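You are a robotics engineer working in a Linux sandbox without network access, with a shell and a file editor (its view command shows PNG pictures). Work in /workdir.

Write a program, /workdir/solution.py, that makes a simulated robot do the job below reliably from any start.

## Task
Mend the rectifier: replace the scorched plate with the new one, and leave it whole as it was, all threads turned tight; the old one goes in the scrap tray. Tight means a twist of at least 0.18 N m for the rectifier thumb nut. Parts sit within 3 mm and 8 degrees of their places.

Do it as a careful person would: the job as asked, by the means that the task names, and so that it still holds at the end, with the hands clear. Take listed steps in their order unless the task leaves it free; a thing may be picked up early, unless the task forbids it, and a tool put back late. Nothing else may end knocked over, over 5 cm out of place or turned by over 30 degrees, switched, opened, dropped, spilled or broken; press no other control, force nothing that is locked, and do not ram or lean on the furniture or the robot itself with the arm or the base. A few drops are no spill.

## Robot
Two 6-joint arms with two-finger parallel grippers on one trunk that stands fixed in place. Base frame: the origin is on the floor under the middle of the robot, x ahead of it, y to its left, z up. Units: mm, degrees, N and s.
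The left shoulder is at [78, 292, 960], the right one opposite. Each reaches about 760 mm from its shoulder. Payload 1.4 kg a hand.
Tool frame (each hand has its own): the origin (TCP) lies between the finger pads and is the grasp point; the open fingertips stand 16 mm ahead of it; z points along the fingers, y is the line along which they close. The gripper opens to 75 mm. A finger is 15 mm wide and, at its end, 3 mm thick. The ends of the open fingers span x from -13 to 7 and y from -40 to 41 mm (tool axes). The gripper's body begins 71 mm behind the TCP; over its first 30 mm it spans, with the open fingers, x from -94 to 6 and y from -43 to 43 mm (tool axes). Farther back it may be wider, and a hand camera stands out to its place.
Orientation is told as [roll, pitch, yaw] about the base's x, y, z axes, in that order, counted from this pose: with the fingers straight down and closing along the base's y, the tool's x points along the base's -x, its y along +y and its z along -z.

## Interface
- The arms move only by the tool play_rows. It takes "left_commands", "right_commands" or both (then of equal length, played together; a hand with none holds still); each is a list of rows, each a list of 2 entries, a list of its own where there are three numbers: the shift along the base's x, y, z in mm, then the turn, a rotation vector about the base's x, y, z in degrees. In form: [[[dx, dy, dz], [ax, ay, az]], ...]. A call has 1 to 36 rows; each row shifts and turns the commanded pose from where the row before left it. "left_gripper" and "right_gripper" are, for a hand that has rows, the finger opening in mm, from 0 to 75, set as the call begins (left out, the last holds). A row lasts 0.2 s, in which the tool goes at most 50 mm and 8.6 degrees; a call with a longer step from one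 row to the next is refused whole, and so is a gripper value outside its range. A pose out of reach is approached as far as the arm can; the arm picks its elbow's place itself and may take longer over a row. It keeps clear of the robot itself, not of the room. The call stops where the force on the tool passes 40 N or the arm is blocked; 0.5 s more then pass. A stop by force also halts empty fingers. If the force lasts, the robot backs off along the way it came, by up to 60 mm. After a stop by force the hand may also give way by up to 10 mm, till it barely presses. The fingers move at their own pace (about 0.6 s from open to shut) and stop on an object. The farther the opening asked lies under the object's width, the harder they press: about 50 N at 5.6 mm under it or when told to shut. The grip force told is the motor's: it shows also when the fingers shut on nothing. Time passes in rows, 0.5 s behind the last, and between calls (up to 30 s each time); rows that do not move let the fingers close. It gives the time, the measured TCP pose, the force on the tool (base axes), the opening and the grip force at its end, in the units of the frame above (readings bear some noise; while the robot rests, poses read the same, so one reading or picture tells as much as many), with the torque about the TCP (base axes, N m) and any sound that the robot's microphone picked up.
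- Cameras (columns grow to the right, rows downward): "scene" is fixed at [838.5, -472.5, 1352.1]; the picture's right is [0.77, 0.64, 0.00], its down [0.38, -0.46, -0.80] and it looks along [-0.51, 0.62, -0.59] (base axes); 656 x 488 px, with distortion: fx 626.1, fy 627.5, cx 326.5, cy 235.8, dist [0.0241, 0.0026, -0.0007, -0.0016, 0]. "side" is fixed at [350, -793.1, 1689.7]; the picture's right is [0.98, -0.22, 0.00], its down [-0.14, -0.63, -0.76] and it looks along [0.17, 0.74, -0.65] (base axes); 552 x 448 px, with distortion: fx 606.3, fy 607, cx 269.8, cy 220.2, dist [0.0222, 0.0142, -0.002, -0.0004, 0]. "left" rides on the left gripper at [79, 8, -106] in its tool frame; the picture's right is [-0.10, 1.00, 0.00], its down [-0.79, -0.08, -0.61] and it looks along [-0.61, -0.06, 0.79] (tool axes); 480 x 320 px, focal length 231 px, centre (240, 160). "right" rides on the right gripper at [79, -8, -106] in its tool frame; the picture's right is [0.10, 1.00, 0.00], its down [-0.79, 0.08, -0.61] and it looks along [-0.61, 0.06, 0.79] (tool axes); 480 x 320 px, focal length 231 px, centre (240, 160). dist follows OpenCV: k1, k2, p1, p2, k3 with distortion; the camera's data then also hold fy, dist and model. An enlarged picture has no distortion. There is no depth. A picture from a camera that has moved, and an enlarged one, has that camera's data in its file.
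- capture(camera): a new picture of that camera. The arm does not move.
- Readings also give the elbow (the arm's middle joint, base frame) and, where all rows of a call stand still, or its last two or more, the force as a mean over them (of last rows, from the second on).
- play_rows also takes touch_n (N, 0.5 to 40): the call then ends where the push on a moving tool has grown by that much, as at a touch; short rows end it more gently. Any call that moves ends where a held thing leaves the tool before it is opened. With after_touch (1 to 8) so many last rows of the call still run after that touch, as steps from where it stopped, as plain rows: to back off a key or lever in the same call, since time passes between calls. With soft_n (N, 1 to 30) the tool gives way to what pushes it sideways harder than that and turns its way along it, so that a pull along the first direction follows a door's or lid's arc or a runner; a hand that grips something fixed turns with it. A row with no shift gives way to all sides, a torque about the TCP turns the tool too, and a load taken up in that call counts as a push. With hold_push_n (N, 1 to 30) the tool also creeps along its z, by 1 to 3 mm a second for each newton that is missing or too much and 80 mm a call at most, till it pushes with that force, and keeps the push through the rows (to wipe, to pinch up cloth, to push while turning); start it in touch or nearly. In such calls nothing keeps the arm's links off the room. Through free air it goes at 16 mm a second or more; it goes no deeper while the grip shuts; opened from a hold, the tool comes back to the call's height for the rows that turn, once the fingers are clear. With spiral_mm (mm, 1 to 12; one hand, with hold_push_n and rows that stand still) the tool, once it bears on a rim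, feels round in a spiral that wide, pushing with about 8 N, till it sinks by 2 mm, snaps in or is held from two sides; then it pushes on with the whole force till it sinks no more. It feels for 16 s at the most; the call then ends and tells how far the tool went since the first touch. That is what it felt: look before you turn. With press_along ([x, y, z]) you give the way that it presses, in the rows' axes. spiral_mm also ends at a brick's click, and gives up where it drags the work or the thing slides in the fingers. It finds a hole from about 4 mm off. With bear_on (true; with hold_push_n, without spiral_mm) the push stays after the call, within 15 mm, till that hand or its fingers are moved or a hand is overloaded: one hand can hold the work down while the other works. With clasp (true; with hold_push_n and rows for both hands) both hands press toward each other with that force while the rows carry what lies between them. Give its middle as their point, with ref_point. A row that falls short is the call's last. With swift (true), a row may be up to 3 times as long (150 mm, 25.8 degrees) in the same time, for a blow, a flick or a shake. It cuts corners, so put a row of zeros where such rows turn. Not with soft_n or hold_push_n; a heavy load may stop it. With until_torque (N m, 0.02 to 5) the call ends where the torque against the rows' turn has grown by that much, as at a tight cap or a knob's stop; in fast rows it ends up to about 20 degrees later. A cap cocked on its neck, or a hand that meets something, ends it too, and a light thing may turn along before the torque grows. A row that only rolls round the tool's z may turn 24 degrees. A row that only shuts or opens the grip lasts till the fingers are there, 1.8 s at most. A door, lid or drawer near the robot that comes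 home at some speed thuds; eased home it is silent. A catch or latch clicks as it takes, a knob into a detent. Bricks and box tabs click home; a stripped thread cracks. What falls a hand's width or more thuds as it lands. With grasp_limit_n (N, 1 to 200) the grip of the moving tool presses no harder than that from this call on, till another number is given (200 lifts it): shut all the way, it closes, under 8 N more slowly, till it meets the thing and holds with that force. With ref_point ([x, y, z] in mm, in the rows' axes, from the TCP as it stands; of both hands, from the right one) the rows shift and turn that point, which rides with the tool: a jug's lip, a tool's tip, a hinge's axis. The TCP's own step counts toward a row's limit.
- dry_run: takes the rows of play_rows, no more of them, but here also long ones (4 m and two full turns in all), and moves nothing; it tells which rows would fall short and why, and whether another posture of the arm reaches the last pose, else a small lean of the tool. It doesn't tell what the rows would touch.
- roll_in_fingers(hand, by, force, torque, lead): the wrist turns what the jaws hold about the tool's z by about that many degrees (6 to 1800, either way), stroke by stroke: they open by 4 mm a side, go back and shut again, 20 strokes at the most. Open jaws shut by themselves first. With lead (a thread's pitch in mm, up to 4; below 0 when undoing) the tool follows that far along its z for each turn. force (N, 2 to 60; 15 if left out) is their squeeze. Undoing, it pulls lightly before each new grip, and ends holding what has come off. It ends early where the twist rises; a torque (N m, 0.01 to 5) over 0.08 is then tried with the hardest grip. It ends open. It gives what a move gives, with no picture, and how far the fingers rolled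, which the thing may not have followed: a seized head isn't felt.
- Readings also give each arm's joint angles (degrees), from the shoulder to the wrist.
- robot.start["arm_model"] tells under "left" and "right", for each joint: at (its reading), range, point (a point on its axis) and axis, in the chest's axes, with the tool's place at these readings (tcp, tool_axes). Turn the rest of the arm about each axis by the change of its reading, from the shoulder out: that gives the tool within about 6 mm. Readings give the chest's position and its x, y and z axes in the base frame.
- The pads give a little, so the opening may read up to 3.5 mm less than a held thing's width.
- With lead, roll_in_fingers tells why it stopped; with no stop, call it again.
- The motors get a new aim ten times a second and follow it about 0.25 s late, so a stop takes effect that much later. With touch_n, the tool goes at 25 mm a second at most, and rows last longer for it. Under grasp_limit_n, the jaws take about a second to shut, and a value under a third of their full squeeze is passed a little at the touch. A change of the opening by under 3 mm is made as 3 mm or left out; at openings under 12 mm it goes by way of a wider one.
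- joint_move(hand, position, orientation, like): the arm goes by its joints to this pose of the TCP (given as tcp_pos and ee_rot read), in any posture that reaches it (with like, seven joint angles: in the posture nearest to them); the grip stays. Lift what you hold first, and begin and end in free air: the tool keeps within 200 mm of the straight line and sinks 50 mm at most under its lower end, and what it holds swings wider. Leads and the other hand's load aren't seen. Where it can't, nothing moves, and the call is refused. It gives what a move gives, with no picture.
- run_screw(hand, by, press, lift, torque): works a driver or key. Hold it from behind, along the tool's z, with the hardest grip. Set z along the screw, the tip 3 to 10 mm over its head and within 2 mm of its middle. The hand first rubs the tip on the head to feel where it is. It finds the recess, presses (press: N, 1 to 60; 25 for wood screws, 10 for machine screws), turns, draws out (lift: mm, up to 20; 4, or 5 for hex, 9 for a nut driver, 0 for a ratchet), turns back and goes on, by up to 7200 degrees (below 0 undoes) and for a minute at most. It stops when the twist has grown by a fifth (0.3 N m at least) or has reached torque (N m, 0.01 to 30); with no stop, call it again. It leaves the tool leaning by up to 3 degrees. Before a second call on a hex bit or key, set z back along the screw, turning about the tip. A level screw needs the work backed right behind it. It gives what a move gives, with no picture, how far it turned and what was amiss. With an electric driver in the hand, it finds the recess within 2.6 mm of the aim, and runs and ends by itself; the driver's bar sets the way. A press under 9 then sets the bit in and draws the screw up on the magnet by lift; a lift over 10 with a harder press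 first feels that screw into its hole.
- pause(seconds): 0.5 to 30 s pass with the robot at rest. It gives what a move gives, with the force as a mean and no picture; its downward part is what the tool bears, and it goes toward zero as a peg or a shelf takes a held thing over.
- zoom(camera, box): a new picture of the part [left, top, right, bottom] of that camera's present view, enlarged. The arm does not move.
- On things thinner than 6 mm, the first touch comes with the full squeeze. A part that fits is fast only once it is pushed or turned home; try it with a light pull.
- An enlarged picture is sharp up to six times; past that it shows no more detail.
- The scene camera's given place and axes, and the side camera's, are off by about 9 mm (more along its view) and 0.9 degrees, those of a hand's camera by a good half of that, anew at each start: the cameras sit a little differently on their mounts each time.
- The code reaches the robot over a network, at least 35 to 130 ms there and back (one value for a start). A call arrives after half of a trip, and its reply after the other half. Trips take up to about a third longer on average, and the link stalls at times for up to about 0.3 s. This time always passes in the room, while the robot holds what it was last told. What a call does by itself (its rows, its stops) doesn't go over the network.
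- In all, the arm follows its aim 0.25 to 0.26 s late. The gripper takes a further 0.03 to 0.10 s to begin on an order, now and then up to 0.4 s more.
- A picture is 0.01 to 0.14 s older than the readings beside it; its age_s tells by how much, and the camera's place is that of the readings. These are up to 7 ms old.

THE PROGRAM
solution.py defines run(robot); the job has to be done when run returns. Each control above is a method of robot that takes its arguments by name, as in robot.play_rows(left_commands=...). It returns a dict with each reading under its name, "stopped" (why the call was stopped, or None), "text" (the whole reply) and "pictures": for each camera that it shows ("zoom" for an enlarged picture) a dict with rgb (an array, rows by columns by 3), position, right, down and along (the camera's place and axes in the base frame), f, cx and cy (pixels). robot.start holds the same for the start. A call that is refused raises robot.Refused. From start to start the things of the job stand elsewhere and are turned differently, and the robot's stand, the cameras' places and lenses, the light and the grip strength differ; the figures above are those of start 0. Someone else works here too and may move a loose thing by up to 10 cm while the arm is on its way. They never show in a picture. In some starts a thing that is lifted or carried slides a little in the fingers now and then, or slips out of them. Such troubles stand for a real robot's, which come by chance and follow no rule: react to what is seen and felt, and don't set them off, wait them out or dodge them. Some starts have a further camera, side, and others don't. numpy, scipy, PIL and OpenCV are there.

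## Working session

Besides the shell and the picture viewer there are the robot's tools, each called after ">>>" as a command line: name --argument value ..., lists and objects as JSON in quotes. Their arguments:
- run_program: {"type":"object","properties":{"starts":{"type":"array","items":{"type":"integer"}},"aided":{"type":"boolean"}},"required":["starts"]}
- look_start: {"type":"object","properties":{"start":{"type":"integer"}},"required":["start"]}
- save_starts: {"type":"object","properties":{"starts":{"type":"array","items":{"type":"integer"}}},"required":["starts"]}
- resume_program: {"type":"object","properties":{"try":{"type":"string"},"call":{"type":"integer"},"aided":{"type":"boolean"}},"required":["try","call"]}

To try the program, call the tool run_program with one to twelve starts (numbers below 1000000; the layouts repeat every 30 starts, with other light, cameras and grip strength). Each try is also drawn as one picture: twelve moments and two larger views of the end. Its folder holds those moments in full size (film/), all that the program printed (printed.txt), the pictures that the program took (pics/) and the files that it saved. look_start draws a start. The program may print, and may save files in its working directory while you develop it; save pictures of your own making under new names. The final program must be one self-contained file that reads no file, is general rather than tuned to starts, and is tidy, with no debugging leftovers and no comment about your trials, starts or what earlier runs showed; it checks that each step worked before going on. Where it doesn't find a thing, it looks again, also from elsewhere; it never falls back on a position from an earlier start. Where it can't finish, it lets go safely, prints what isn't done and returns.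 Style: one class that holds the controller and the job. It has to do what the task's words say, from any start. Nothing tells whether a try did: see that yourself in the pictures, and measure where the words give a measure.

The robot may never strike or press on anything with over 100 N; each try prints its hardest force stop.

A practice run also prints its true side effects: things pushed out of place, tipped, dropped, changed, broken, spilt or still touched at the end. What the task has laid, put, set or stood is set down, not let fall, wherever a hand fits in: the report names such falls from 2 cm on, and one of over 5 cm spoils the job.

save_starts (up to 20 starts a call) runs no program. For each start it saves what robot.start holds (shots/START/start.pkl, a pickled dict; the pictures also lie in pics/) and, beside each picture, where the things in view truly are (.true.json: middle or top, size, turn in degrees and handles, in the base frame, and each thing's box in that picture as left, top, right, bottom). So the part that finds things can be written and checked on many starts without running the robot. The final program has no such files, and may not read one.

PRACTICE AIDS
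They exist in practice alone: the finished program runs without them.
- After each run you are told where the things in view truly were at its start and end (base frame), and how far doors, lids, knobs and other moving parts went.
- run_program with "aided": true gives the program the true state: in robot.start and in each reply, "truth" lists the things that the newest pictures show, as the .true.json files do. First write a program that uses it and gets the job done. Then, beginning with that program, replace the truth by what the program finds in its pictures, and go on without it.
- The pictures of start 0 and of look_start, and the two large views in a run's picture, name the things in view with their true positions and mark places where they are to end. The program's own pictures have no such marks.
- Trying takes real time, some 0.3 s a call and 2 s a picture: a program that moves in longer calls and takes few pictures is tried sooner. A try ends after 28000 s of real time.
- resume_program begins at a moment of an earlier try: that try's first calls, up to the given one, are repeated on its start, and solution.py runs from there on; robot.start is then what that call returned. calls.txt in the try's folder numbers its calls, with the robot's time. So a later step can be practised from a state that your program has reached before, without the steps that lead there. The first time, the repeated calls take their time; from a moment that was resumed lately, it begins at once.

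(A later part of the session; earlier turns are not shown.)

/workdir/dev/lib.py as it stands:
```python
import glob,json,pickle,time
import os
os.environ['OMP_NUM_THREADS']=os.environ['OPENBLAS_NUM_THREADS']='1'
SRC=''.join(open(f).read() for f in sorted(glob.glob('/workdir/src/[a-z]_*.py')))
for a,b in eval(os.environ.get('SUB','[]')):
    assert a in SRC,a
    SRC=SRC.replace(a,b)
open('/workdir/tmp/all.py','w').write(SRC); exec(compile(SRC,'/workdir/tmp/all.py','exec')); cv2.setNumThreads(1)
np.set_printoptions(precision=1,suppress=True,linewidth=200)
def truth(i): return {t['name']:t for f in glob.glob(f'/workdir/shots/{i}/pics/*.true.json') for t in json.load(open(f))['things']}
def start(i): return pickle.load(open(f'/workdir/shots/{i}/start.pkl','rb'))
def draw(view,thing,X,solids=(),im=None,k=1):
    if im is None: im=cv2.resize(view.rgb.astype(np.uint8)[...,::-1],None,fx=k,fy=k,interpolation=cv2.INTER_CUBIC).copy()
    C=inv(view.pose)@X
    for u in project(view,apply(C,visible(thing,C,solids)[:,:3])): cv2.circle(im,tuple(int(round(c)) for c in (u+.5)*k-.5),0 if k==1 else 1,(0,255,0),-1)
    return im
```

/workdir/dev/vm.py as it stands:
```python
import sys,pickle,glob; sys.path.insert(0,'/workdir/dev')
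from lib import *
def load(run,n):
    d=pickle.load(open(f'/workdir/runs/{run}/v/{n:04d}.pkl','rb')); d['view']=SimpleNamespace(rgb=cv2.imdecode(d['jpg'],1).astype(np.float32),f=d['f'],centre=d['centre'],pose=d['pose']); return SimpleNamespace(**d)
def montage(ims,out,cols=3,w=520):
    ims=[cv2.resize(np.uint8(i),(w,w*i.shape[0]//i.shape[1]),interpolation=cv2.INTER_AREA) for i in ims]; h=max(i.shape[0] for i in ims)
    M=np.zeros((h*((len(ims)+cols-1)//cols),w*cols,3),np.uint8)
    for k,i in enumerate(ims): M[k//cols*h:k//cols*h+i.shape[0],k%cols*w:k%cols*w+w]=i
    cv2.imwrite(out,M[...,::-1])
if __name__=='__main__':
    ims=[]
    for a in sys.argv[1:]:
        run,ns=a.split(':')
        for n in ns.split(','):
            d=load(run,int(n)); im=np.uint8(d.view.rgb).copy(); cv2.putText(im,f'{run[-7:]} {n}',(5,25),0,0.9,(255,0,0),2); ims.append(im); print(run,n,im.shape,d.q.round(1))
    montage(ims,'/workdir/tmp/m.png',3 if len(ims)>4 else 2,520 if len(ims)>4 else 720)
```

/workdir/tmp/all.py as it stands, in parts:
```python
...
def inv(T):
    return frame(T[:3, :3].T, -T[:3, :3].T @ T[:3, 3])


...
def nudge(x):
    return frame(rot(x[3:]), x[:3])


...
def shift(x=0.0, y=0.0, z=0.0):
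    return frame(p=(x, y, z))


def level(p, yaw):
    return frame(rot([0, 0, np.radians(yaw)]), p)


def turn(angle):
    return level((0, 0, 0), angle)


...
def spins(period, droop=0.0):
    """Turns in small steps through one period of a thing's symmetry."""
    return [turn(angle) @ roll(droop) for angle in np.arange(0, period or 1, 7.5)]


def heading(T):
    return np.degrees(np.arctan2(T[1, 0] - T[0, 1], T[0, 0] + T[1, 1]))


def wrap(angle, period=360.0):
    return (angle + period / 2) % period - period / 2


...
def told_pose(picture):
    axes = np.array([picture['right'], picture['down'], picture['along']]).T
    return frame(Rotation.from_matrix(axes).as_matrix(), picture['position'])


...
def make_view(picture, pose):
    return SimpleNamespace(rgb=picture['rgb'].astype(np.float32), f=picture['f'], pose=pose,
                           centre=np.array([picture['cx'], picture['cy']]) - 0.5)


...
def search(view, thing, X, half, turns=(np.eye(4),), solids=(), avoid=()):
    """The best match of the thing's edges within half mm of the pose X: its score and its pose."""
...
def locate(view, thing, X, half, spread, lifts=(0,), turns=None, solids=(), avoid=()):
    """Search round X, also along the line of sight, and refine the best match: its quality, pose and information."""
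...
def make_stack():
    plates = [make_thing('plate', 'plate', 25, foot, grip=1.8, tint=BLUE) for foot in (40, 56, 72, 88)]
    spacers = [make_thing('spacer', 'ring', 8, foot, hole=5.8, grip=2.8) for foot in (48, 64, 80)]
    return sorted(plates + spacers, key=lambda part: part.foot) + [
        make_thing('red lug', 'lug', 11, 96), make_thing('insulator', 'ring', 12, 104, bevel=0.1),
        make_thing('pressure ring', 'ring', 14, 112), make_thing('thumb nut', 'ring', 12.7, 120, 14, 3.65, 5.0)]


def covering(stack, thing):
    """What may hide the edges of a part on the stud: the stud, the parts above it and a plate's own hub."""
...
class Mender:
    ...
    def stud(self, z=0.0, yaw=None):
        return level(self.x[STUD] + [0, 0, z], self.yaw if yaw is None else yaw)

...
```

```bash
cd /workdir; ls runs/041_start261 runs/041_start261/pics | head -30; tail -75 runs/041_start261/calls.txt | awk '{printf "%s %s %s; ", $1,$2,$4}'; echo; tail -75 runs/041_start260/calls.txt | awk '{printf "%s %s %s; ", $1,$2,$4}'; cat dev/pl.py dev/pm.py
```

```text
runs/041_start261:
calls.txt
film
film.png
pics
printed.txt
solution.py

runs/041_start261/pics:
000_left.json
000_left.png
000_right.json
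000_right.png
000_scene.json
000_scene.png
000_side.json
000_side.png
002_scene.json
002_scene.png
004_zoom.json
004_zoom.png
005_zoom.json
005_zoom.png
009_zoom.json
009_zoom.png
012_zoom.json
012_zoom.png
014_zoom.json
014_zoom.png
017_zoom.json
462 1014.1 play_rows; 463 1016.3 play_rows; 464 1018.3 play_rows; 465 1020.3 play_rows; 466 1022.3 play_rows; 467 1024.3 play_rows; 468 1025.6 play_rows; 469 1028.7 play_rows; 470 1029.6 play_rows; 471 1031.6 play_rows; 472 1033.6 play_rows; 473 1035.6 play_rows; 474 1037.6 play_rows; 475 1039.6 play_rows; 476 1041.0 play_rows; 477 1044.0 play_rows; 478 1044.0 zoom; 479 1046.0 play_rows; 480 1048.0 play_rows; 481 1050.1 play_rows; 482 1052.0 play_rows; 483 1054.0 play_rows; 484 1056.0 play_rows; 485 1057.4 play_rows; 486 1060.4 play_rows; 487 1061.4 play_rows; 488 1063.3 play_rows; 489 1065.3 play_rows; 490 1067.3 play_rows; 491 1069.3 play_rows; 492 1071.3 play_rows; 493 1072.7 play_rows; 494 1075.7 play_rows; 495 1075.8 zoom; 496 1078.0 play_rows; 497 1080.0 play_rows; 498 1081.9 play_rows; 499 1084.0 play_rows; 500 1086.0 play_rows; 501 1088.0 play_rows; 502 1089.4 play_rows; 503 1092.4 play_rows; 504 1093.4 play_rows; 505 1095.6 play_rows; 506 1097.5 play_rows; 507 1099.5 play_rows; 508 1101.5 play_rows; 509 1103.5 play_rows; 510 1105.0 play_rows; 511 1108.0 play_rows; 512 1108.0 zoom; 513 1110.2 play_rows; 514 1112.2 play_rows; 515 1114.2 play_rows; 516 1116.2 play_rows; 517 1118.2 play_rows; 518 1120.2 play_rows; 519 1121.5 play_rows; 520 1124.5 play_rows; 521 1125.5 play_rows; 522 1127.3 play_rows; 523 1129.3 play_rows; 524 1131.3 play_rows; 525 1133.1 play_rows; 526 1134.7 play_rows; 527 1137.0 play_rows; 528 1138.7 play_rows; 529 1140.5 play_rows; 530 1142.1 play_rows; 531 1143.5 play_rows; 532 1144.4 play_rows; 533 1147.2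 play_rows; 534 1147.3 zoom; 535 1148.2 zoom; 536 1152.5 play_rows; 
359 831.3 play_rows; 360 835.1 play_rows; 361 835.2 zoom; 362 837.7 play_rows; 363 839.9 play_rows; 364 841.4 play_rows; 365 843.4 play_rows; 366 845.5 play_rows; 367 847.5 play_rows; 368 849.5 play_rows; 369 851.5 play_rows; 370 853.5 play_rows; 371 855.5 play_rows; 372 857.6 play_rows; 373 859.2 play_rows; 374 862.8 play_rows; 375 864.3 play_rows; 376 866.4 play_rows; 377 868.4 play_rows; 378 870.4 play_rows; 379 872.5 play_rows; 380 874.5 play_rows; 381 876.5 play_rows; 382 878.5 play_rows; 383 880.5 play_rows; 384 881.9 play_rows; 385 885.5 play_rows; 386 885.6 zoom; 387 888.2 play_rows; 388 890.2 play_rows; 389 892.3 play_rows; 390 894.4 play_rows; 391 896.4 play_rows; 392 898.4 play_rows; 393 900.4 play_rows; 394 902.4 play_rows; 395 904.5 play_rows; 396 905.9 play_rows; 397 909.5 play_rows; 398 911.0 play_rows; 399 913.0 play_rows; 400 915.1 play_rows; 401 917.1 play_rows; 402 919.1 play_rows; 403 921.2 play_rows; 404 923.2 play_rows; 405 925.2 play_rows; 406 927.2 play_rows; 407 928.6 play_rows; 408 932.5 play_rows; 409 932.6 zoom; 410 935.3 play_rows; 411 937.3 play_rows; 412 939.4 play_rows; 413 941.4 play_rows; 414 943.4 play_rows; 415 945.4 play_rows; 416 947.4 play_rows; 417 949.0 play_rows; 418 951.1 play_rows; 419 952.7 play_rows; 420 954.5 play_rows; 421 955.9 play_rows; 422 959.6 play_rows; 423 961.1 play_rows; 424 962.7 play_rows; 425 964.3 play_rows; 426 966.1 play_rows; 427 967.7 play_rows; 428 969.2 play_rows; 429 970.1 play_rows; 430 975.1 play_rows; 431 975.1 zoom; 432 976.1 zoom; 433 980.7 play_rows; """list a harness-free run's zoom pictures: call, clock, where the camera looks on the bench (S frame)"""
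import sys,glob,json,numpy as np
run=sys.argv[1]; a,b=int(sys.argv[2]),int(sys.argv[3]); sx,sy=float(sys.argv[4]),float(sys.argv[5])
clock={int(l.split()[0]):l.split()[1] for l in open(f'/workdir/runs/{run}/calls.txt') if l[0].isdigit()}
c,s=np.cos(np.radians(45)),np.sin(np.radians(45)); R=np.array([[c,-s],[s,c]])
for f in sorted(glob.glob(f'/workdir/runs/{run}/pics/*zoom*.json')):
    n=int(f.split('/')[-1].split('_')[0])
    if a<=n<=b:
        d=json.load(open(f)); p=np.array(d['position']); ray=np.array(d['along'])+np.array(d['right'])*(240-d['cx'])/d['f']+np.array(d['down'])*(160-d['cy'])/d['f']
        P=p+ray*(750-p[2])/ray[2]; print(n,clock.get(n),'cam',(R@(p[:2]-[sx,sy])).round(),round(p[2]-740),'looks',(R@(P[:2]-[sx,sy])).round(),'f',round(d['f']))
"""montage of a harness-free run's pictures: run:n,n"""
import sys,glob; sys.path.insert(0,'/workdir/dev')
from vm import *
ims=[]
for a in sys.argv[1:]:
    run,ns=a.split(':')
    for n in ns.split(','):
        f=sorted(glob.glob(f'/workdir/runs/{run}/pics/{int(n):03d}_*.png'))[0]
        im=cv2.imread(f)[...,::-1].copy(); cv2.putText(im,f'{run[-3:]} {f.split("/")[-1][:-4]}',(5,25),0,0.9,(255,0,0),2); ims.append(im)
montage(ims,'/workdir/tmp/m.png',3 if len(ims)>4 else 2,520 if len(ims)>4 else 720)
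```

```bash
cd /workdir && cat > tmp/g5.py <<'E'
import glob,re,pickle,os
for run in sorted(glob.glob('runs/038_*')+glob.glob('runs/040_*')):
    L=open(run+'/printed.txt').read().split('\n')
    tw=[l for l in L if ' twist ' in l]
    if not tw: continue
    fs=sorted(glob.glob(run+'/v/*.pkl')); T={}
    for f in fs[-2:]:
        for t in pickle.load(open(f,'rb'))['truth'] or []: T[t['name']]=t
    nut=T.get('rectifier thumb nut'); lug=T.get('black lug') or T.get('new plate')
    arcs=[re.search(r'\((.*)\)',l)[1] for l in L if 'nut_arc' in l]
    print(run[5:],int(run[14:])%30,nut and (nut['yaw'],nut['centre'][2]),lug and lug['yaw'],len(tw),' '.join(l.split()[3] for l in tw[-12:]),arcs)
E
python tmp/g5.py; python dev/pm.py 041_start261:512,534,535,005
```

```text
038_start156 6 (-101.0, 867.0) -46.0 61 0.04 0.05 0.00 0.05 0.07 0.20 0.06 0.20 0.23 0.20 0.33 0.40 ['-80.6,49.4', '-80.7,49.3']
038_start163 13 (-113.0, 867.0) -50.0 62 0.03 -0.00 0.06 0.09 0.06 0.04 0.07 0.19 0.22 0.34 0.32 0.36 ['-77.9,52.1', '-77.7,52.3']
038_start172 22 (94.0, 868.0) -51.0 68 0.07 0.07 0.04 0.03 0.12 0.13 0.19 0.22 0.28 0.29 0.30 0.34 ['-65.3,44.7', '-60.2,44.8', '-60.1,44.9', '-59.5,40.5']
038_start174 24 (-99.0, 867.0) -44.0 64 0.04 0.06 0.13 0.10 0.17 0.15 0.23 0.31 0.18 0.24 0.36 0.46 ['-92.7,37.3', '-92.5,37.5']
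038_start178 28 (-108.0, 867.0) -47.0 51 0.08 0.01 0.06 0.06 0.05 0.08 0.12 0.18 0.25 0.33 0.37 0.38 ['-86.4,43.6', '-86.3,43.7']
038_start180 0 (-114.0, 867.0) -46.0 63 0.07 0.08 0.04 0.12 0.11 0.16 0.14 0.27 0.23 0.27 0.25 0.39 ['-73.4,36.6', '-73.5,36.5']
038_start187 7 (-107.0, 867.0) -46.0 62 0.06 0.04 0.03 0.09 0.11 0.13 0.19 0.22 0.28 0.29 0.37 0.42 ['-81.0,49.0', '-81.2,48.8']
038_start190 10 (-96.0, 867.0) -45.0 63 0.04 0.05 0.05 0.11 0.15 0.21 0.18 0.13 0.22 0.28 0.34 0.41 ['-94.5,35.5', '-94.4,35.6']
038_start192 12 (-35.0, 867.0) -45.0 69 0.07 0.07 0.02 0.11 0.15 0.09 0.16 0.15 0.24 0.23 0.25 0.42 ['-75.8,14.2', '-80.7,19.3']
038_start195 15 (-112.0, 867.0) -45.0 46 0.02 -0.03 0.00 0.05 0.08 0.17 0.19 0.28 0.32 0.10 0.26 0.40 ['-75.7,54.3', '-75.9,54.1']
038_start200 20 (-114.0, 867.0) -47.0 61 0.01 0.07 0.05 0.04 0.06 0.10 0.16 0.20 0.23 0.36 0.32 0.42 ['-77.4,52.6', '-77.2,52.8']
038_start201 21 (-41.0, 867.0) -45.0 65 0.05 0.02 0.06 0.04 0.10 0.04 0.15 0.18 0.21 0.36 0.36 0.27 ['-70.7,9.3', '-70.6,9.4']
040_start243 3 (-113.0, 867.0) -46.0 62 -0.00 0.03 0.09 0.04 0.04 0.11 0.12 0.15 0.24 0.20 0.23 0.39 ['-77.4,52.6', '-77.4,52.6']
040_start245 5 (133.0, 867.0) -48.0 61 0.03 0.07 0.02 -0.02 0.04 0.14 0.17 0.26 0.22 0.26 0.37 0.40 ['-86.2,43.8', '-86.0,44.0']
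040_start248 8 (-110.0, 867.0) -45.0 57 0.04 0.01 0.03 0.02 0.07 0.11 0.10 0.18 0.10 0.27 0.32 0.38 ['-73.4,36.6', '-78.3,36.7']
040_start249 9 (-105.0, 867.0) -46.0 62 0.04 0.05 0.03 0.05 0.15 0.12 0.15 0.21 0.19 0.21 0.35 0.39 ['-80.8,49.2', '-80.7,49.3']
040_start251 11 (-101.0, 867.0) -45.0 72 0.05 0.02 0.08 0.04 0.13 0.10 0.14 0.17 0.12 0.22 0.32 0.39 ['-88.6,41.4', '-88.7,41.3']
040_start253 13 (-102.0, 867.0) -45.0 61 0.01 0.02 0.00 0.05 0.08 0.12 0.08 0.23 0.16 0.24 0.31 0.39 ['-76.7,53.3', '-76.8,53.2']
040_start256 16 (-92.0, 867.0) -45.0 53 0.05 0.05 0.02 0.03 0.02 0.06 0.07 0.27 0.13 0.30 0.35 0.45 ['-99.6,30.4', '-99.6,30.4']
040_start257 17 (-91.0, 867.0) -45.0 52 0.03 -0.00 0.05 -0.02 0.03 0.05 0.15 0.16 0.18 0.23 0.24 0.42 ['-98.9,31.1', '-98.9,31.1']
040_start258 18 (-103.0, 867.0) -45.0 61 0.06 0.02 0.00 0.07 0.08 0.11 0.14 0.22 0.25 0.32 0.34 0.43 ['-86.9,43.1', '-86.7,43.3']
040_start259 19 (-99.0, 867.0) -46.0 61 0.08 0.08 0.05 0.03 0.07 0.07 0.22 0.18 0.26 0.27 0.35 0.46 ['-100.0,30.0', '-99.9,30.1']Traceback (most recent call last):
  File "/workdir/dev/pm.py", line 8, in <module>
    f=sorted(glob.glob(f'/workdir/runs/{run}/pics/{int(n):03d}_*.png'))[0]
      ~~~~~~~~~~~~~~~~~~~~~~~~~~~~~~~~~~~~~~~~~~~~~~~~~~~~~~~~~~~~~~~~~^^^
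IndexError: list index out of range
```

```bash
cd /workdir && python dev/pl.py 041_start262 230 760 548 209 | awk '{printf "%s | ", $0} NR%2==0{print ""}' | cut -c1-200
```

```text
233 597.4 cam [-206.  -67.] 96 looks [-107.  -81.] f 771 | 235 606.2 cam [-126.    8.] 224 looks [70. -0.] f 578 | 
237 606.8 cam [-128.    3.] 176 looks [124.  15.] f 514 | 246 627.1 cam [-244.  -76.] 95 looks [-146.  -80.] f 474 | 
248 633.7 cam [-124.   21.] 224 looks [ 74. -13.] f 578 | 250 634.7 cam [-125.   20.] 173 looks [142. -11.] f 500 | 
258 649.2 cam [ -70. -108.] 96 looks [  27. -122.] f 529 | 260 653.8 cam [-113.  -42.] 227 looks [41. 20.] f 597 | 
262 658.2 cam [-115.  -44.] 170 looks [75. 42.] f 514 | 270 671.6 cam [-193. -121.] 99 looks [ -95. -135.] f 881 | 
272 675.5 cam [-125.   20.] 226 looks [ 56. -13.] f 597 | 274 679.2 cam [-124.   22.] 156 looks [118.  -9.] f 500 | 
279 687.9 cam [ -9. -85.] 116 looks [179. -30.] f 276 | 280 688.0 cam [ -9. -85.] 116 looks [194. -21.] f 544 | 
285 705.3 cam [-11. -87.] 109 looks [106. -48.] f 451 | 287 711.7 cam [-272.    4.] 106 looks [-145.  -10.] f 451 | 
293 721.8 cam [-125.   23.] 223 looks [ 55. -14.] f 617 | 294 723.8 cam [-125.   23.] 223 looks [244. -18.] f 544 | 
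302 739.3 cam [-122.   19.] 218 looks [ 47. -11.] f 617 | 303 741.6 cam [-122.   19.] 218 looks [227. -20.] f 544 | 
310 754.9 cam [-123.   20.] 219 looks [ 49. -11.] f 617 | 311 757.1 cam [-123.   20.] 219 looks [231. -18.] f 544 | 
326 788.9 cam [-123.   21.] 158 looks [112.  -7.] f 500 | 328 792.0 cam [-193. -122.] 94 looks [ -93. -134.] f 685 | 
334 804.6 cam [-114.  -45.] 227 looks [36. 21.] f 617 | 335 806.7 cam [-114.  -45.] 227 looks [180.  87.] f 1028 | 
347 832.6 cam [-114.  -43.] 167 looks [77. 44.] f 514 | 349 837.5 cam [ -70. -110.] 96 looks [  28. -122.] f 451 | 
354 847.3 cam [-124.   21.] 226 looks [ 58. -12.] f 597 | 355 849.4 cam [-124.   21.] 226 looks [229. -18.] f 544 | 
362 862.5 cam [-121.   24.] 222 looks [ 57. -10.] f 597 | 363 864.1 cam [-121.   24.] 222 looks [227. -19.] f 544 | 
371 880.2 cam [-122.   22.] 172 looks [142. -11.] f 487 | 373 883.0 cam [-249.  -80.] 92 looks [-148.  -80.] f 411 | 
379 894.0 cam [-123.    8.] 224 looks [67. -1.] f 578 | 380 894.1 cam [-123.    8.] 224 looks [225. -31.] f 487 | 
389 914.4 cam [-121.    9.] 184 looks [114.   3.] f 500 | 391 916.1 cam [-209.  -68.] 92 looks [-109.  -80.] f 617 | 
398 930.7 cam [-115.  -43.] 227 looks [58. 30.] f 578 | 399 935.7 cam [-115.  -42.] 227 looks [183.  90.] f 841 | 
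408 955.0 cam [-112.  -41.] 191 looks [87. 47.] f 514 | 410 959.5 cam [-171.  -81.] 93 looks [-70. -93.] f 578 | 
416 971.9 cam [-113.  -42.] 227 looks [55. 29.] f 578 | 417 972.9 cam [-113.  -42.] 227 looks [182.  91.] f 771 | 
425 990.9 cam [-110.  -40.] 201 looks [74. 40.] f 529 | 428 999.1 cam [-162.    9.] 225 looks [94. -4.] f 712 | 
429 999.2 cam [-162.    9.] 225 looks [46. -7.] f 544 | 431 1002.4 cam [-112.  -39.] 227 looks [54. 28.] f 578 | 
433 1006.9 cam [-112.  -43.] 201 looks [77. 41.] f 544 | 442 1028.4 cam [-167.  -81.] 96 looks [-70. -95.] f 712 | 
444 1032.6 cam [-113.  -42.] 227 looks [55. 28.] f 578 | 446 1035.4 cam [-113.  -42.] 194 looks [86. 46.] f 529 | 
454 1052.2 cam [-207.  -68.] 97 looks [-108.  -82.] f 771 | 456 1055.3 cam [-125.    9.] 225 looks [68. -0.] f 578 | 
458 1057.0 cam [-125.   -2.] 178 looks [117.  20.] f 514 | 466 1074.6 cam [-242.  -77.] 97 looks [-144.  -81.] f 474 | 
468 1079.1 cam [-163.    7.] 226 looks [91. -5.] f 712 | 469 1081.4 cam [-163.    6.] 226 looks [45. -7.] f 561 | 
471 1085.0 cam [-249.  -74.] 94 looks [-146.  -79.] f 411 | 473 1087.7 cam [-244.  -72.] 92 looks [-143.  -80.] f 411 | 
482 1103.5 cam [-126.    8.] 225 looks [69. -2.] f 578 | 483 1105.7 cam [-126.    8.] 225 looks [225. -32.] f 487 | 
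493 1128.1 cam [-121.    9.] 185 looks [113.   4.] f 500 | 495 1130.6 cam [-208.  -68.] 93 looks [-106.  -81.] f 617 | 
502 1147.4 cam [-112.  -41.] 229 looks [55. 29.] f 578 | 503 1147.5 cam [-112.  -41.] 229 looks [180.  87.] f 841 | 
512 1171.4 cam [-110.  -39.] 192 looks [83. 44.] f 514 | 514 1175.7 cam [-169.  -82.] 94 looks [-69. -94.] f 578 | 
519 1184.0 cam [-114.  -42.] 227 looks [55. 29.] f 578 | 520 1186.2 cam [-114.  -42.] 227 looks [179.  89.] f 771 | 
528 1202.6 cam [-112.  -40.] 201 looks [75. 40.] f 529 | 530 1206.6 cam [-163.    9.] 224 looks [95. -5.] f 712 | 
531 1208.7 cam [-163.    9.] 224 looks [46. -7.] f 561 | 534 1211.4 cam [-114.  -40.] 228 looks [55. 28.] f 578 | 
536 1222.0 cam [-113.  -42.] 201 looks [78. 41.] f 544 | 545 1239.3 cam [-166.  -81.] 95 looks [-69. -95.] f 712 | 
547 1243.4 cam [-112.  -42.] 226 looks [57. 28.] f 578 | 549 1247.4 cam [-113.  -42.] 193 looks [87. 47.] f 529 | 
556 1260.7 cam [-205.  -67.] 95 looks [-107.  -82.] f 771 | 558 1264.9 cam [-125.    9.] 225 looks [68. -1.] f 578 | 
560 1268.7 cam [-127.    3.] 176 looks [120.  15.] f 514 | 569 1287.0 cam [-242.  -77.] 97 looks [-146.  -81.] f 474 | 
571 1289.7 cam [-163.    5.] 226 looks [92. -5.] f 712 | 572 1289.8 cam [-163.    5.] 226 looks [46. -5.] f 561 | 
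574 1294.3 cam [-249.  -76.] 92 looks [-147.  -80.] f 411 | 580 1306.6 cam [-129.    8.] 225 looks [71. -2.] f 597 | 
581 1308.1 cam [-129.    8.] 225 looks [231. -32.] f 500 | 590 1324.1 cam [-124.    9.] 183 looks [119.   4.] f 514 | 
593 1329.6 cam [-208.  -69.] 92 looks [-106.  -82.] f 617 | 599 1337.1 cam [-115.  -44.] 225 looks [60. 32.] f 578 | 
600 1341.8 cam [-115.  -44.] 225 looks [181.  89.] f 841 | 611 1376.8 cam [-112.  -41.] 190 looks [87. 49.] f 514 | 
613 1382.0 cam [-168.  -81.] 94 looks [-68. -94.] f 578 | 620 1420.8 cam [-113.  -42.] 227 looks [56. 29.] f 578 | 
621 1427.1 cam [-113.  -42.] 227 looks [175.  86.] f 771 | 630 1467.7 cam [-110.  -38.] 199 looks [78. 41.] f 529 | 
632 1478.7 cam [-164.    8.] 223 looks [97. -4.] f 712 | 633 1484.0 cam [-164.    9.] 223 looks [49. -7.] f 561 | 
635 1486.8 cam [-129.  -77.] 98 looks [-28. -91.] f 597 | 641 1511.3 cam [-112.  -40.] 230 looks [53. 27.] f 578 | 
642 1513.9 cam [-112.  -39.] 230 looks [169.  85.] f 804 | 648 1526.4 cam [-109.  -38.] 229 looks [51. 27.] f 561 | 
649 1528.4 cam [-109.  -38.] 229 looks [169.  87.] f 804 | 655 1543.6 cam [-109.  -38.] 221 looks [58. 31.] f 544 | 
657 1547.7 cam [-113.  -41.] 215 looks [64. 35.] f 561 | 659 1551.7 cam [  -8. -110.] 223 looks [-10.  84.] f 561 | 
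672 1581.8 cam [  -7. -110.] 207 looks [-8. 99.] f 544 | 677 1591.9 cam [  -6. -110.] 205 looks [ -6. 101.] f 529 | 
683 1604.9 cam [  -7. -111.] 206 looks [-8. 99.] f 544 | 689 1618.1 cam [  -5. -110.] 206 looks [-7. 99.] f 529 | 
694 1630.4 cam [  -6. -110.] 205 looks [-6. 99.] f 529 | 702 1648.0 cam [  -6. -110.] 203 looks [ -7. 102.] f 529 | 
723 1694.9 cam [  -5. -111.] 204 looks [ -7. 104.] f 529 | 745 1744.7 cam [  -5. -111.] 204 looks [ -6. 103.] f 529 | 
```

View /workdir/runs/041_start262/film.png

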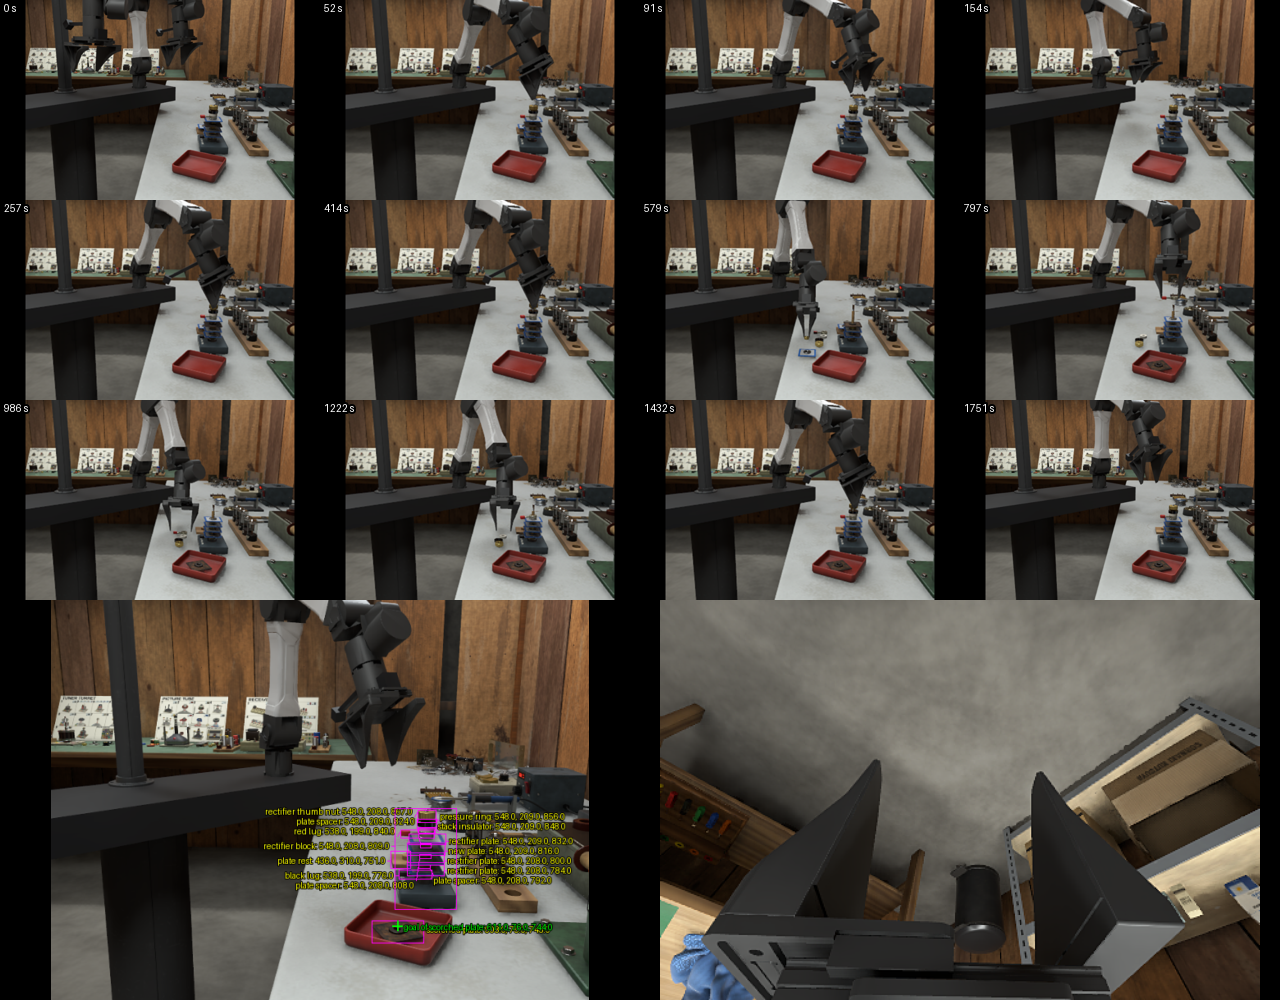

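```bash
cd /workdir && python dev/pm.py 041_start262:389,398,408,416,425,429,493,502,512,519,528,531 && echo ok
```

```text
ok
```

View /workdir/tmp/m.png

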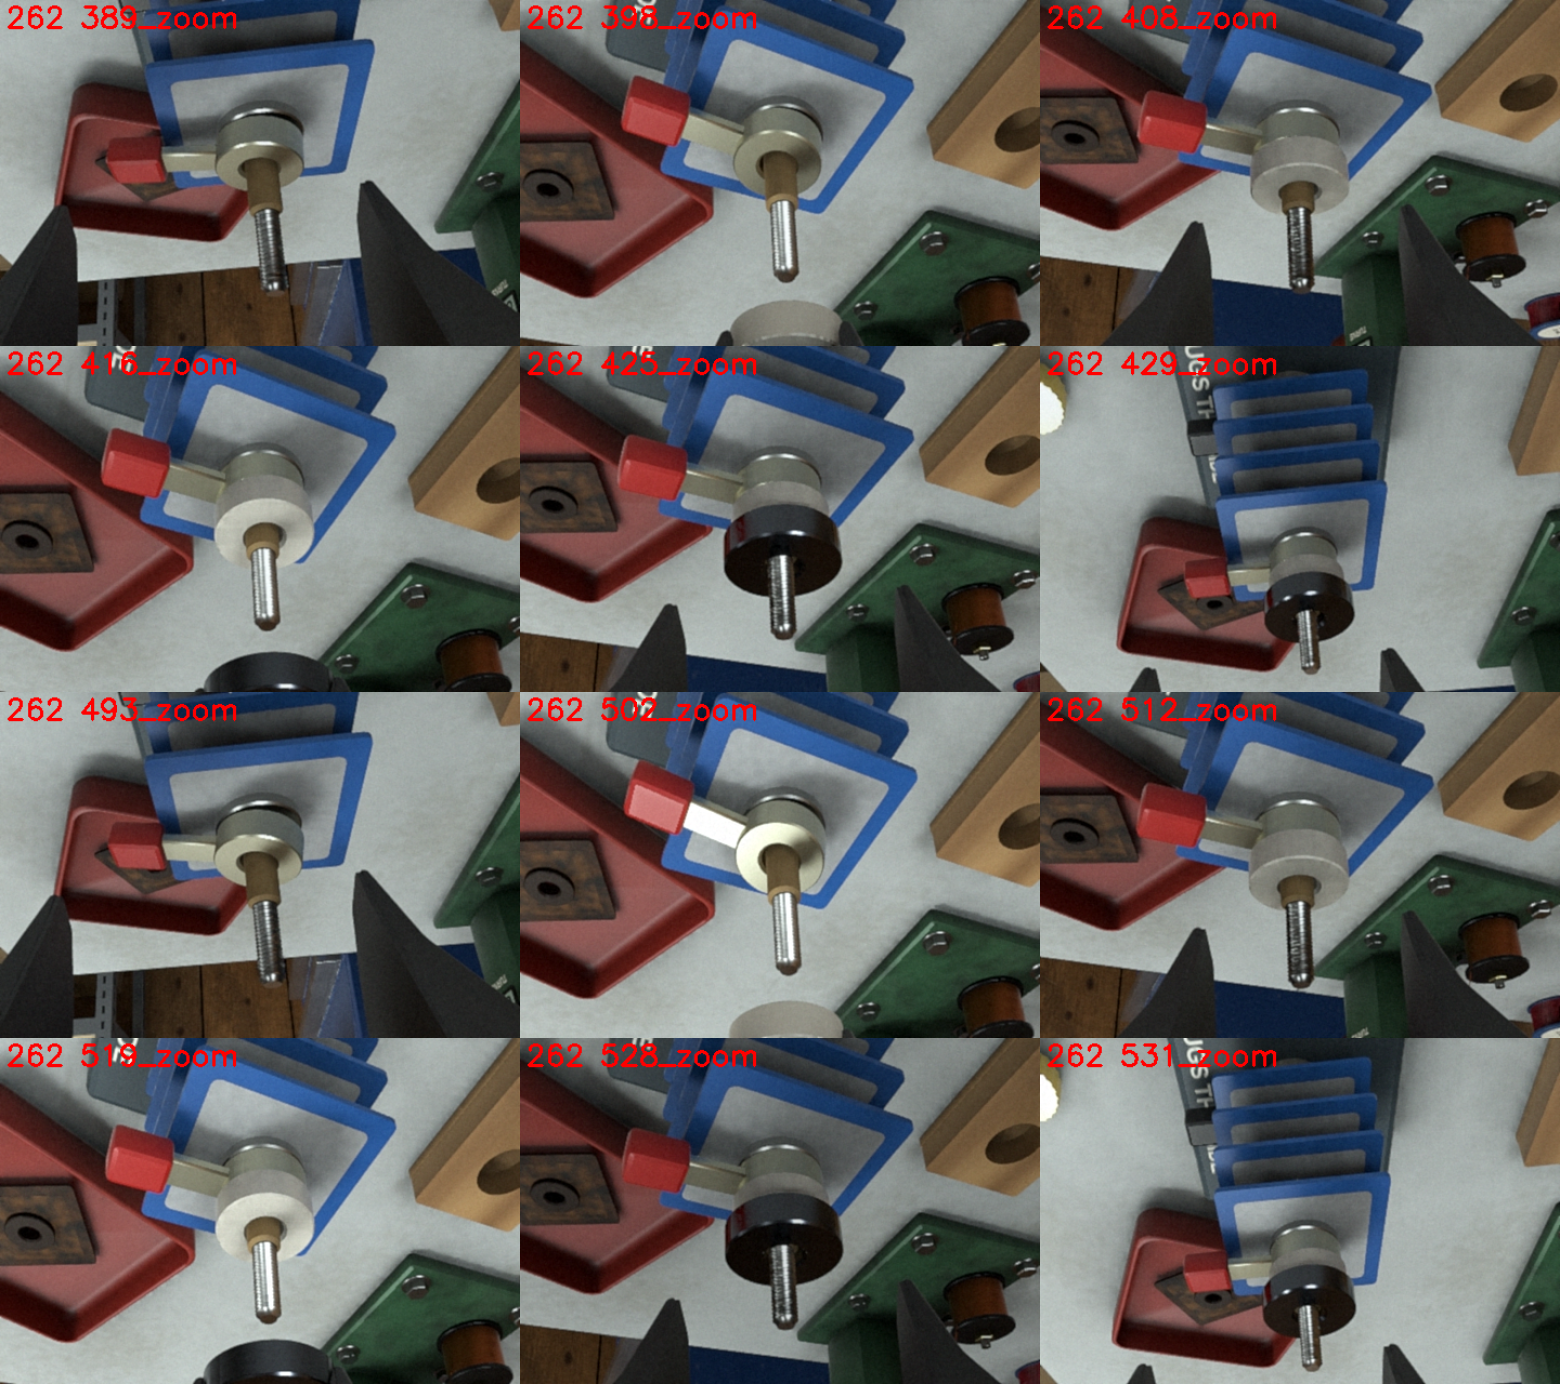

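```bash
cd /workdir && cat > tmp/g6.py <<'E'
import sys; sys.path.insert(0,'/workdir/dev')
from lib import *
from vm import montage
def hv(run,n):
    f=sorted(glob.glob(f'/workdir/runs/{run}/pics/{n:03d}_zoom.png'))[0]; d=json.load(open(f[:-4]+'.json'))
    d['rgb']=cv2.imread(f)[...,::-1]; return make_view(d,told_pose(d))
if __name__=='__main__':
  ims=[]
  for n,top in ((408,9),(416,9),(425,10),(428,10),(429,10),(512,9),(519,9),(528,10),(530,10),(531,10),(632,10),(633,10)):
    v=hv('041_start262',n); st=make_stack()[:top]; p=st[6]; lug=st[7]
    q,X,H=locate(v,p,level((548,209,828),-45),25,(20,20,.1),np.linspace(-10,10,5),solids=covering(st,p))
    X=X@turn(90*round(wrap(-45-heading(X))/90))
    q2,Y,H2=locate(v,lug,X@shift(z=8),1,(1,1.5,.02),solids=covering(st,lug))
    D=inv(X)@Y; print(n,round(q,2),round(q2,2),D[:3,3],'lug vs plate %.1f'%heading(D),'sd %.1f'%np.degrees(np.sqrt(np.linalg.inv(H2)[5,5])))
    if n in (429,531,633,428): ims.append(draw(v,lug,Y,covering(st,lug),k=4)[500:1150,400:1400,::-1])
  montage(ims,'/workdir/tmp/m.png',2,720)
E
python tmp/g6.py; grep -h 'insp red' runs/038_*/printed.txt runs/040_*/printed.txt | awk '{printf "%s(%s) ", $7,$8}'
```

```text
408 0.92 0.7 [ 0.9 -0.1  7.8] lug vs plate 0.4 sd 1.4
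416 0.93 0.69 [-0.8 -0.4  8.4] lug vs plate 2.9 sd 1.1
425 0.92 0.75 [ 0.5 -0.7  7.8] lug vs plate 1.4 sd 1.1
428 0.94 0.8 [ 0.4 -0.4  8.3] lug vs plate -0.4 sd 1.4
429 0.93 0.79 [ 0.4 -0.4  8.3] lug vs plate -0.5 sd 1.5
512 0.91 0.76 [ 0.1 -0.3  7.6] lug vs plate 2.5 sd 1.2
519 0.93 0.64 [ 0.2 -0.3  7.3] lug vs plate 3.2 sd 1.1
528 0.91 0.74 [ 0.6 -0.2  7.2] lug vs plate 2.6 sd 1.2
530 0.93 0.79 [0.4 0.2 8.3] lug vs plate -0.2 sd 1.4
531 0.92 0.75 [0.4 0.2 8.3] lug vs plate -0.5 sd 1.5
632 0.93 0.81 [-1.  -0.2  8.5] lug vs plate 0.7 sd 1.4
633 0.93 0.77 [-0.7  0.1  8.6] lug vs plate -0.4 sd 1.5
1.4(q=0.90) 0.3(q=0.88) 1.7(q=0.76) 1.9(q=0.88) -0.9(q=0.86) -8.4(q=0.77) -0.0(q=0.88) -0.4(q=0.84) 4.4(q=0.75) 2.5(q=0.79) 0.9(q=0.85) -0.1(q=0.85) 2.8(q=0.85) 1.2(q=0.87) 1.7(q=0.83) 0.8(q=0.88) -0.8(q=0.81) 2.2(q=0.70) 2.6(q=0.85) 1.6(q=0.88) 1.3(q=0.90) 1.3(q=0.94) 1.5(q=0.87) 0.8(q=0.87) -0.6(q=0.77) -1.1(q=0.75) -0.9(q=0.80) -0.8(q=0.78) -0.7(q=0.82) -2.2(q=0.80) -1.1(q=0.86) -1.9(q=0.84) -0.4(q=0.84) -0.5(q=0.82) -0.0(q=0.85) -0.6(q=0.84) -1.3(q=0.83) -1.9(q=0.83) -1.7(q=0.68) -4.6(q=0.76) -1.2(q=0.83) -2.3(q=0.80) -0.8(q=0.82) -0.8(q=0.80) 
```

```bash
cd /workdir && cat > tmp/g7.py <<'E'
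import sys; sys.path.insert(0,'/workdir/dev'); sys.path.insert(0,'/workdir/tmp')
from lib import *
from g6 import hv
from vm import montage
rng=np.random.default_rng(0); ims=[]
for n in (429,531,633):
    v=hv('041_start262',n); st=make_stack()[:10]; p=st[6]; lug=st[7]
    q,X,H=locate(v,p,level((548,209,828),-45),25,(20,20,.1),np.linspace(-10,10,5),solids=covering(st,p))
    X=X@turn(90*round(wrap(-45-heading(X))/90)); out=[]
    for k in range(24):
        G=X@shift(z=8)@nudge(np.r_[rng.normal(0,.5,3),rng.normal(0,.01,3)])
        q2,Y,H2=locate(v,lug,G,1,(1,1.5,.02),solids=covering(st,lug)); a=heading(inv(X)@Y); out.append('%.1f(%.2f)'%(a,q2))
        if abs(a)>5 and len(ims)<3: ims.append(draw(v,lug,Y,covering(st,lug),k=4)[500:1150,400:1400,::-1])
    print(n,' '.join(out))
    print('  scores',[round(float(search(v,lug,X@shift(z=8),1,[turn(a)],covering(st,lug))[0]),2) for a in (-15,-7.5,0,7.5,15)])
q2,Y,H2=locate(v,lug,X@shift(z=8),1,(1,1.5,.02),solids=covering(st,lug)); ims.append(draw(v,lug,Y,covering(st,lug),k=4)[500:1150,400:1400,::-1])
montage(ims,'/workdir/tmp/m.png',2,720)
E
python tmp/g7.py
```

```text
429 -16.9(0.65) -1.2(0.78) 1.2(0.76) 0.5(0.78) -17.1(0.64) -0.2(0.79) 0.5(0.78) -0.9(0.80) -1.5(0.78) -0.1(0.79) -1.2(0.78) -2.2(0.78) -1.6(0.78) -17.5(0.66) -16.1(0.64) -17.6(0.65) -17.6(0.65) -1.5(0.77) -0.4(0.79) -0.2(0.80) -1.5(0.77) 0.9(0.77) 0.0(0.74) -0.3(0.79)
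  scores [0.71, 0.37, 0.72, 0.61, 0.45]
531 2.4(0.73) -0.8(0.74) -18.1(0.62) -0.7(0.76) -0.4(0.74) 3.0(0.76) -16.9(0.61) -0.7(0.74) 3.5(0.76) 1.9(0.77) -1.1(0.71) -0.0(0.75) 4.5(0.66) 0.4(0.71) -17.6(0.64) 1.7(0.77) -0.8(0.71) -17.6(0.62) 0.0(0.74) 2.0(0.76) -0.5(0.75) -1.3(0.73) 3.6(0.62) -17.7(0.58)
  scores [0.69, 0.36, 0.71, 0.62, 0.4]
633 -1.4(0.72) 0.1(0.76) -3.1(0.76) 0.0(0.74) -0.2(0.76) -0.5(0.77) -0.7(0.75) -0.7(0.74) -1.4(0.75) -1.3(0.75) 1.3(0.73) -0.3(0.71) -0.7(0.75) 0.3(0.72) -0.8(0.70) -1.1(0.75) -0.6(0.75) -0.9(0.72) -0.0(0.75) 1.8(0.82) 0.9(0.75) 0.1(0.68) -1.0(0.66) -1.5(0.68)
  scores [0.58, 0.39, 0.74, 0.47, 0.39]
```

View /workdir/tmp/m.png

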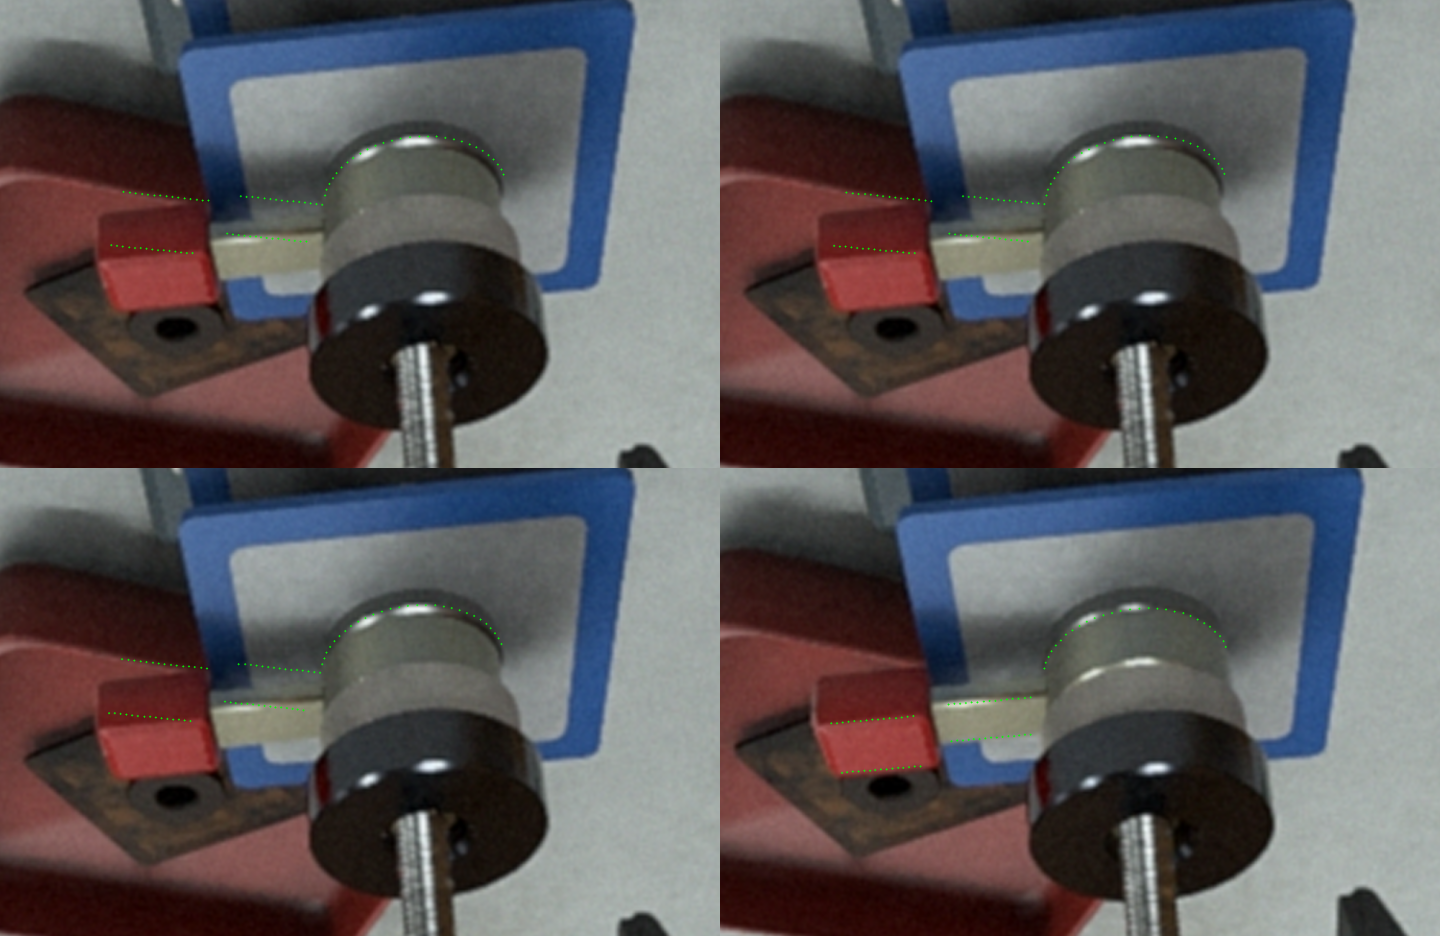

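```bash
cd /workdir && cat > tmp/g8.py <<'E'
import sys; sys.path.insert(0,'/workdir/dev'); sys.path.insert(0,'/workdir/tmp')
from lib import *
from g6 import hv
from vm import load
import re
rng=np.random.default_rng(0)
def both(v,lug,G,solids):
    M=[locate(v,lug,G,1,(1,1.5,.02),turns=t,solids=solids) for t in (spins(0),spins(lug.period))]
    return M[1],max(M,key=lambda m:m[0])
cases=[]
for n in (429,531):
    v=hv('041_start262',n); st=make_stack()[:10]; p=st[6]
    X=locate(v,p,level((548,209,828),-45),25,(20,20,.1),np.linspace(-10,10,5),solids=covering(st,p))[1]
    cases+=[(f'262:{n}',v,st,X@turn(90*round(wrap(-45-heading(X))/90))@shift(z=8))]*8
for run in sorted(glob.glob('runs/038_*')+glob.glob('runs/040_*')):
    for l in open(run+'/printed.txt'):
        if 'insp red' in l:
            d=load(run[5:],int(l.split()[0])); cases.append((run[14:]+':'+l.split()[0],d.view,make_stack()[:len(d.stack)],d.stud@shift(z=96)))
res={}
for name,v,st,X in cases:
    lug=st[7]; solids=covering(st,lug)
    for off in (0,10,-10,17,-17):
        G=X@turn(off)@nudge(np.r_[rng.normal(0,.4,3),rng.normal(0,.005,3)])
        for key,(q,Y,_) in zip(('old','new'),both(v,lug,G,solids)):
            e=heading(inv(G)@Y) if q>.55 else 0
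            res.setdefault((off,key),[]).append(abs(e)>5)
            if off==0 and abs(e)>5: print(name,key,round(e,1),round(q,2))
for k,v in res.items(): print(k,'alarms',sum(v),'of',len(v))
E
timeout 550 python tmp/g8.py
```

```text
262:429 old -17.2 0.63
262:429 old -17.3 0.65
262:429 old -17.3 0.64
262:531 old -17.2 0.63
262:531 old -17.2 0.62
172:581 old -8.4 0.81
172:581 new -8.4 0.81
(0, 'old') alarms 6 of 60
(0, 'new') alarms 1 of 60
(10, 'old') alarms 60 of 60
(10, 'new') alarms 60 of 60
(-10, 'old') alarms 59 of 60
(-10, 'new') alarms 59 of 60
(17, 'old') alarms 60 of 60
(17, 'new') alarms 60 of 60
(-17, 'old') alarms 60 of 60
(-17, 'new') alarms 60 of 60
```

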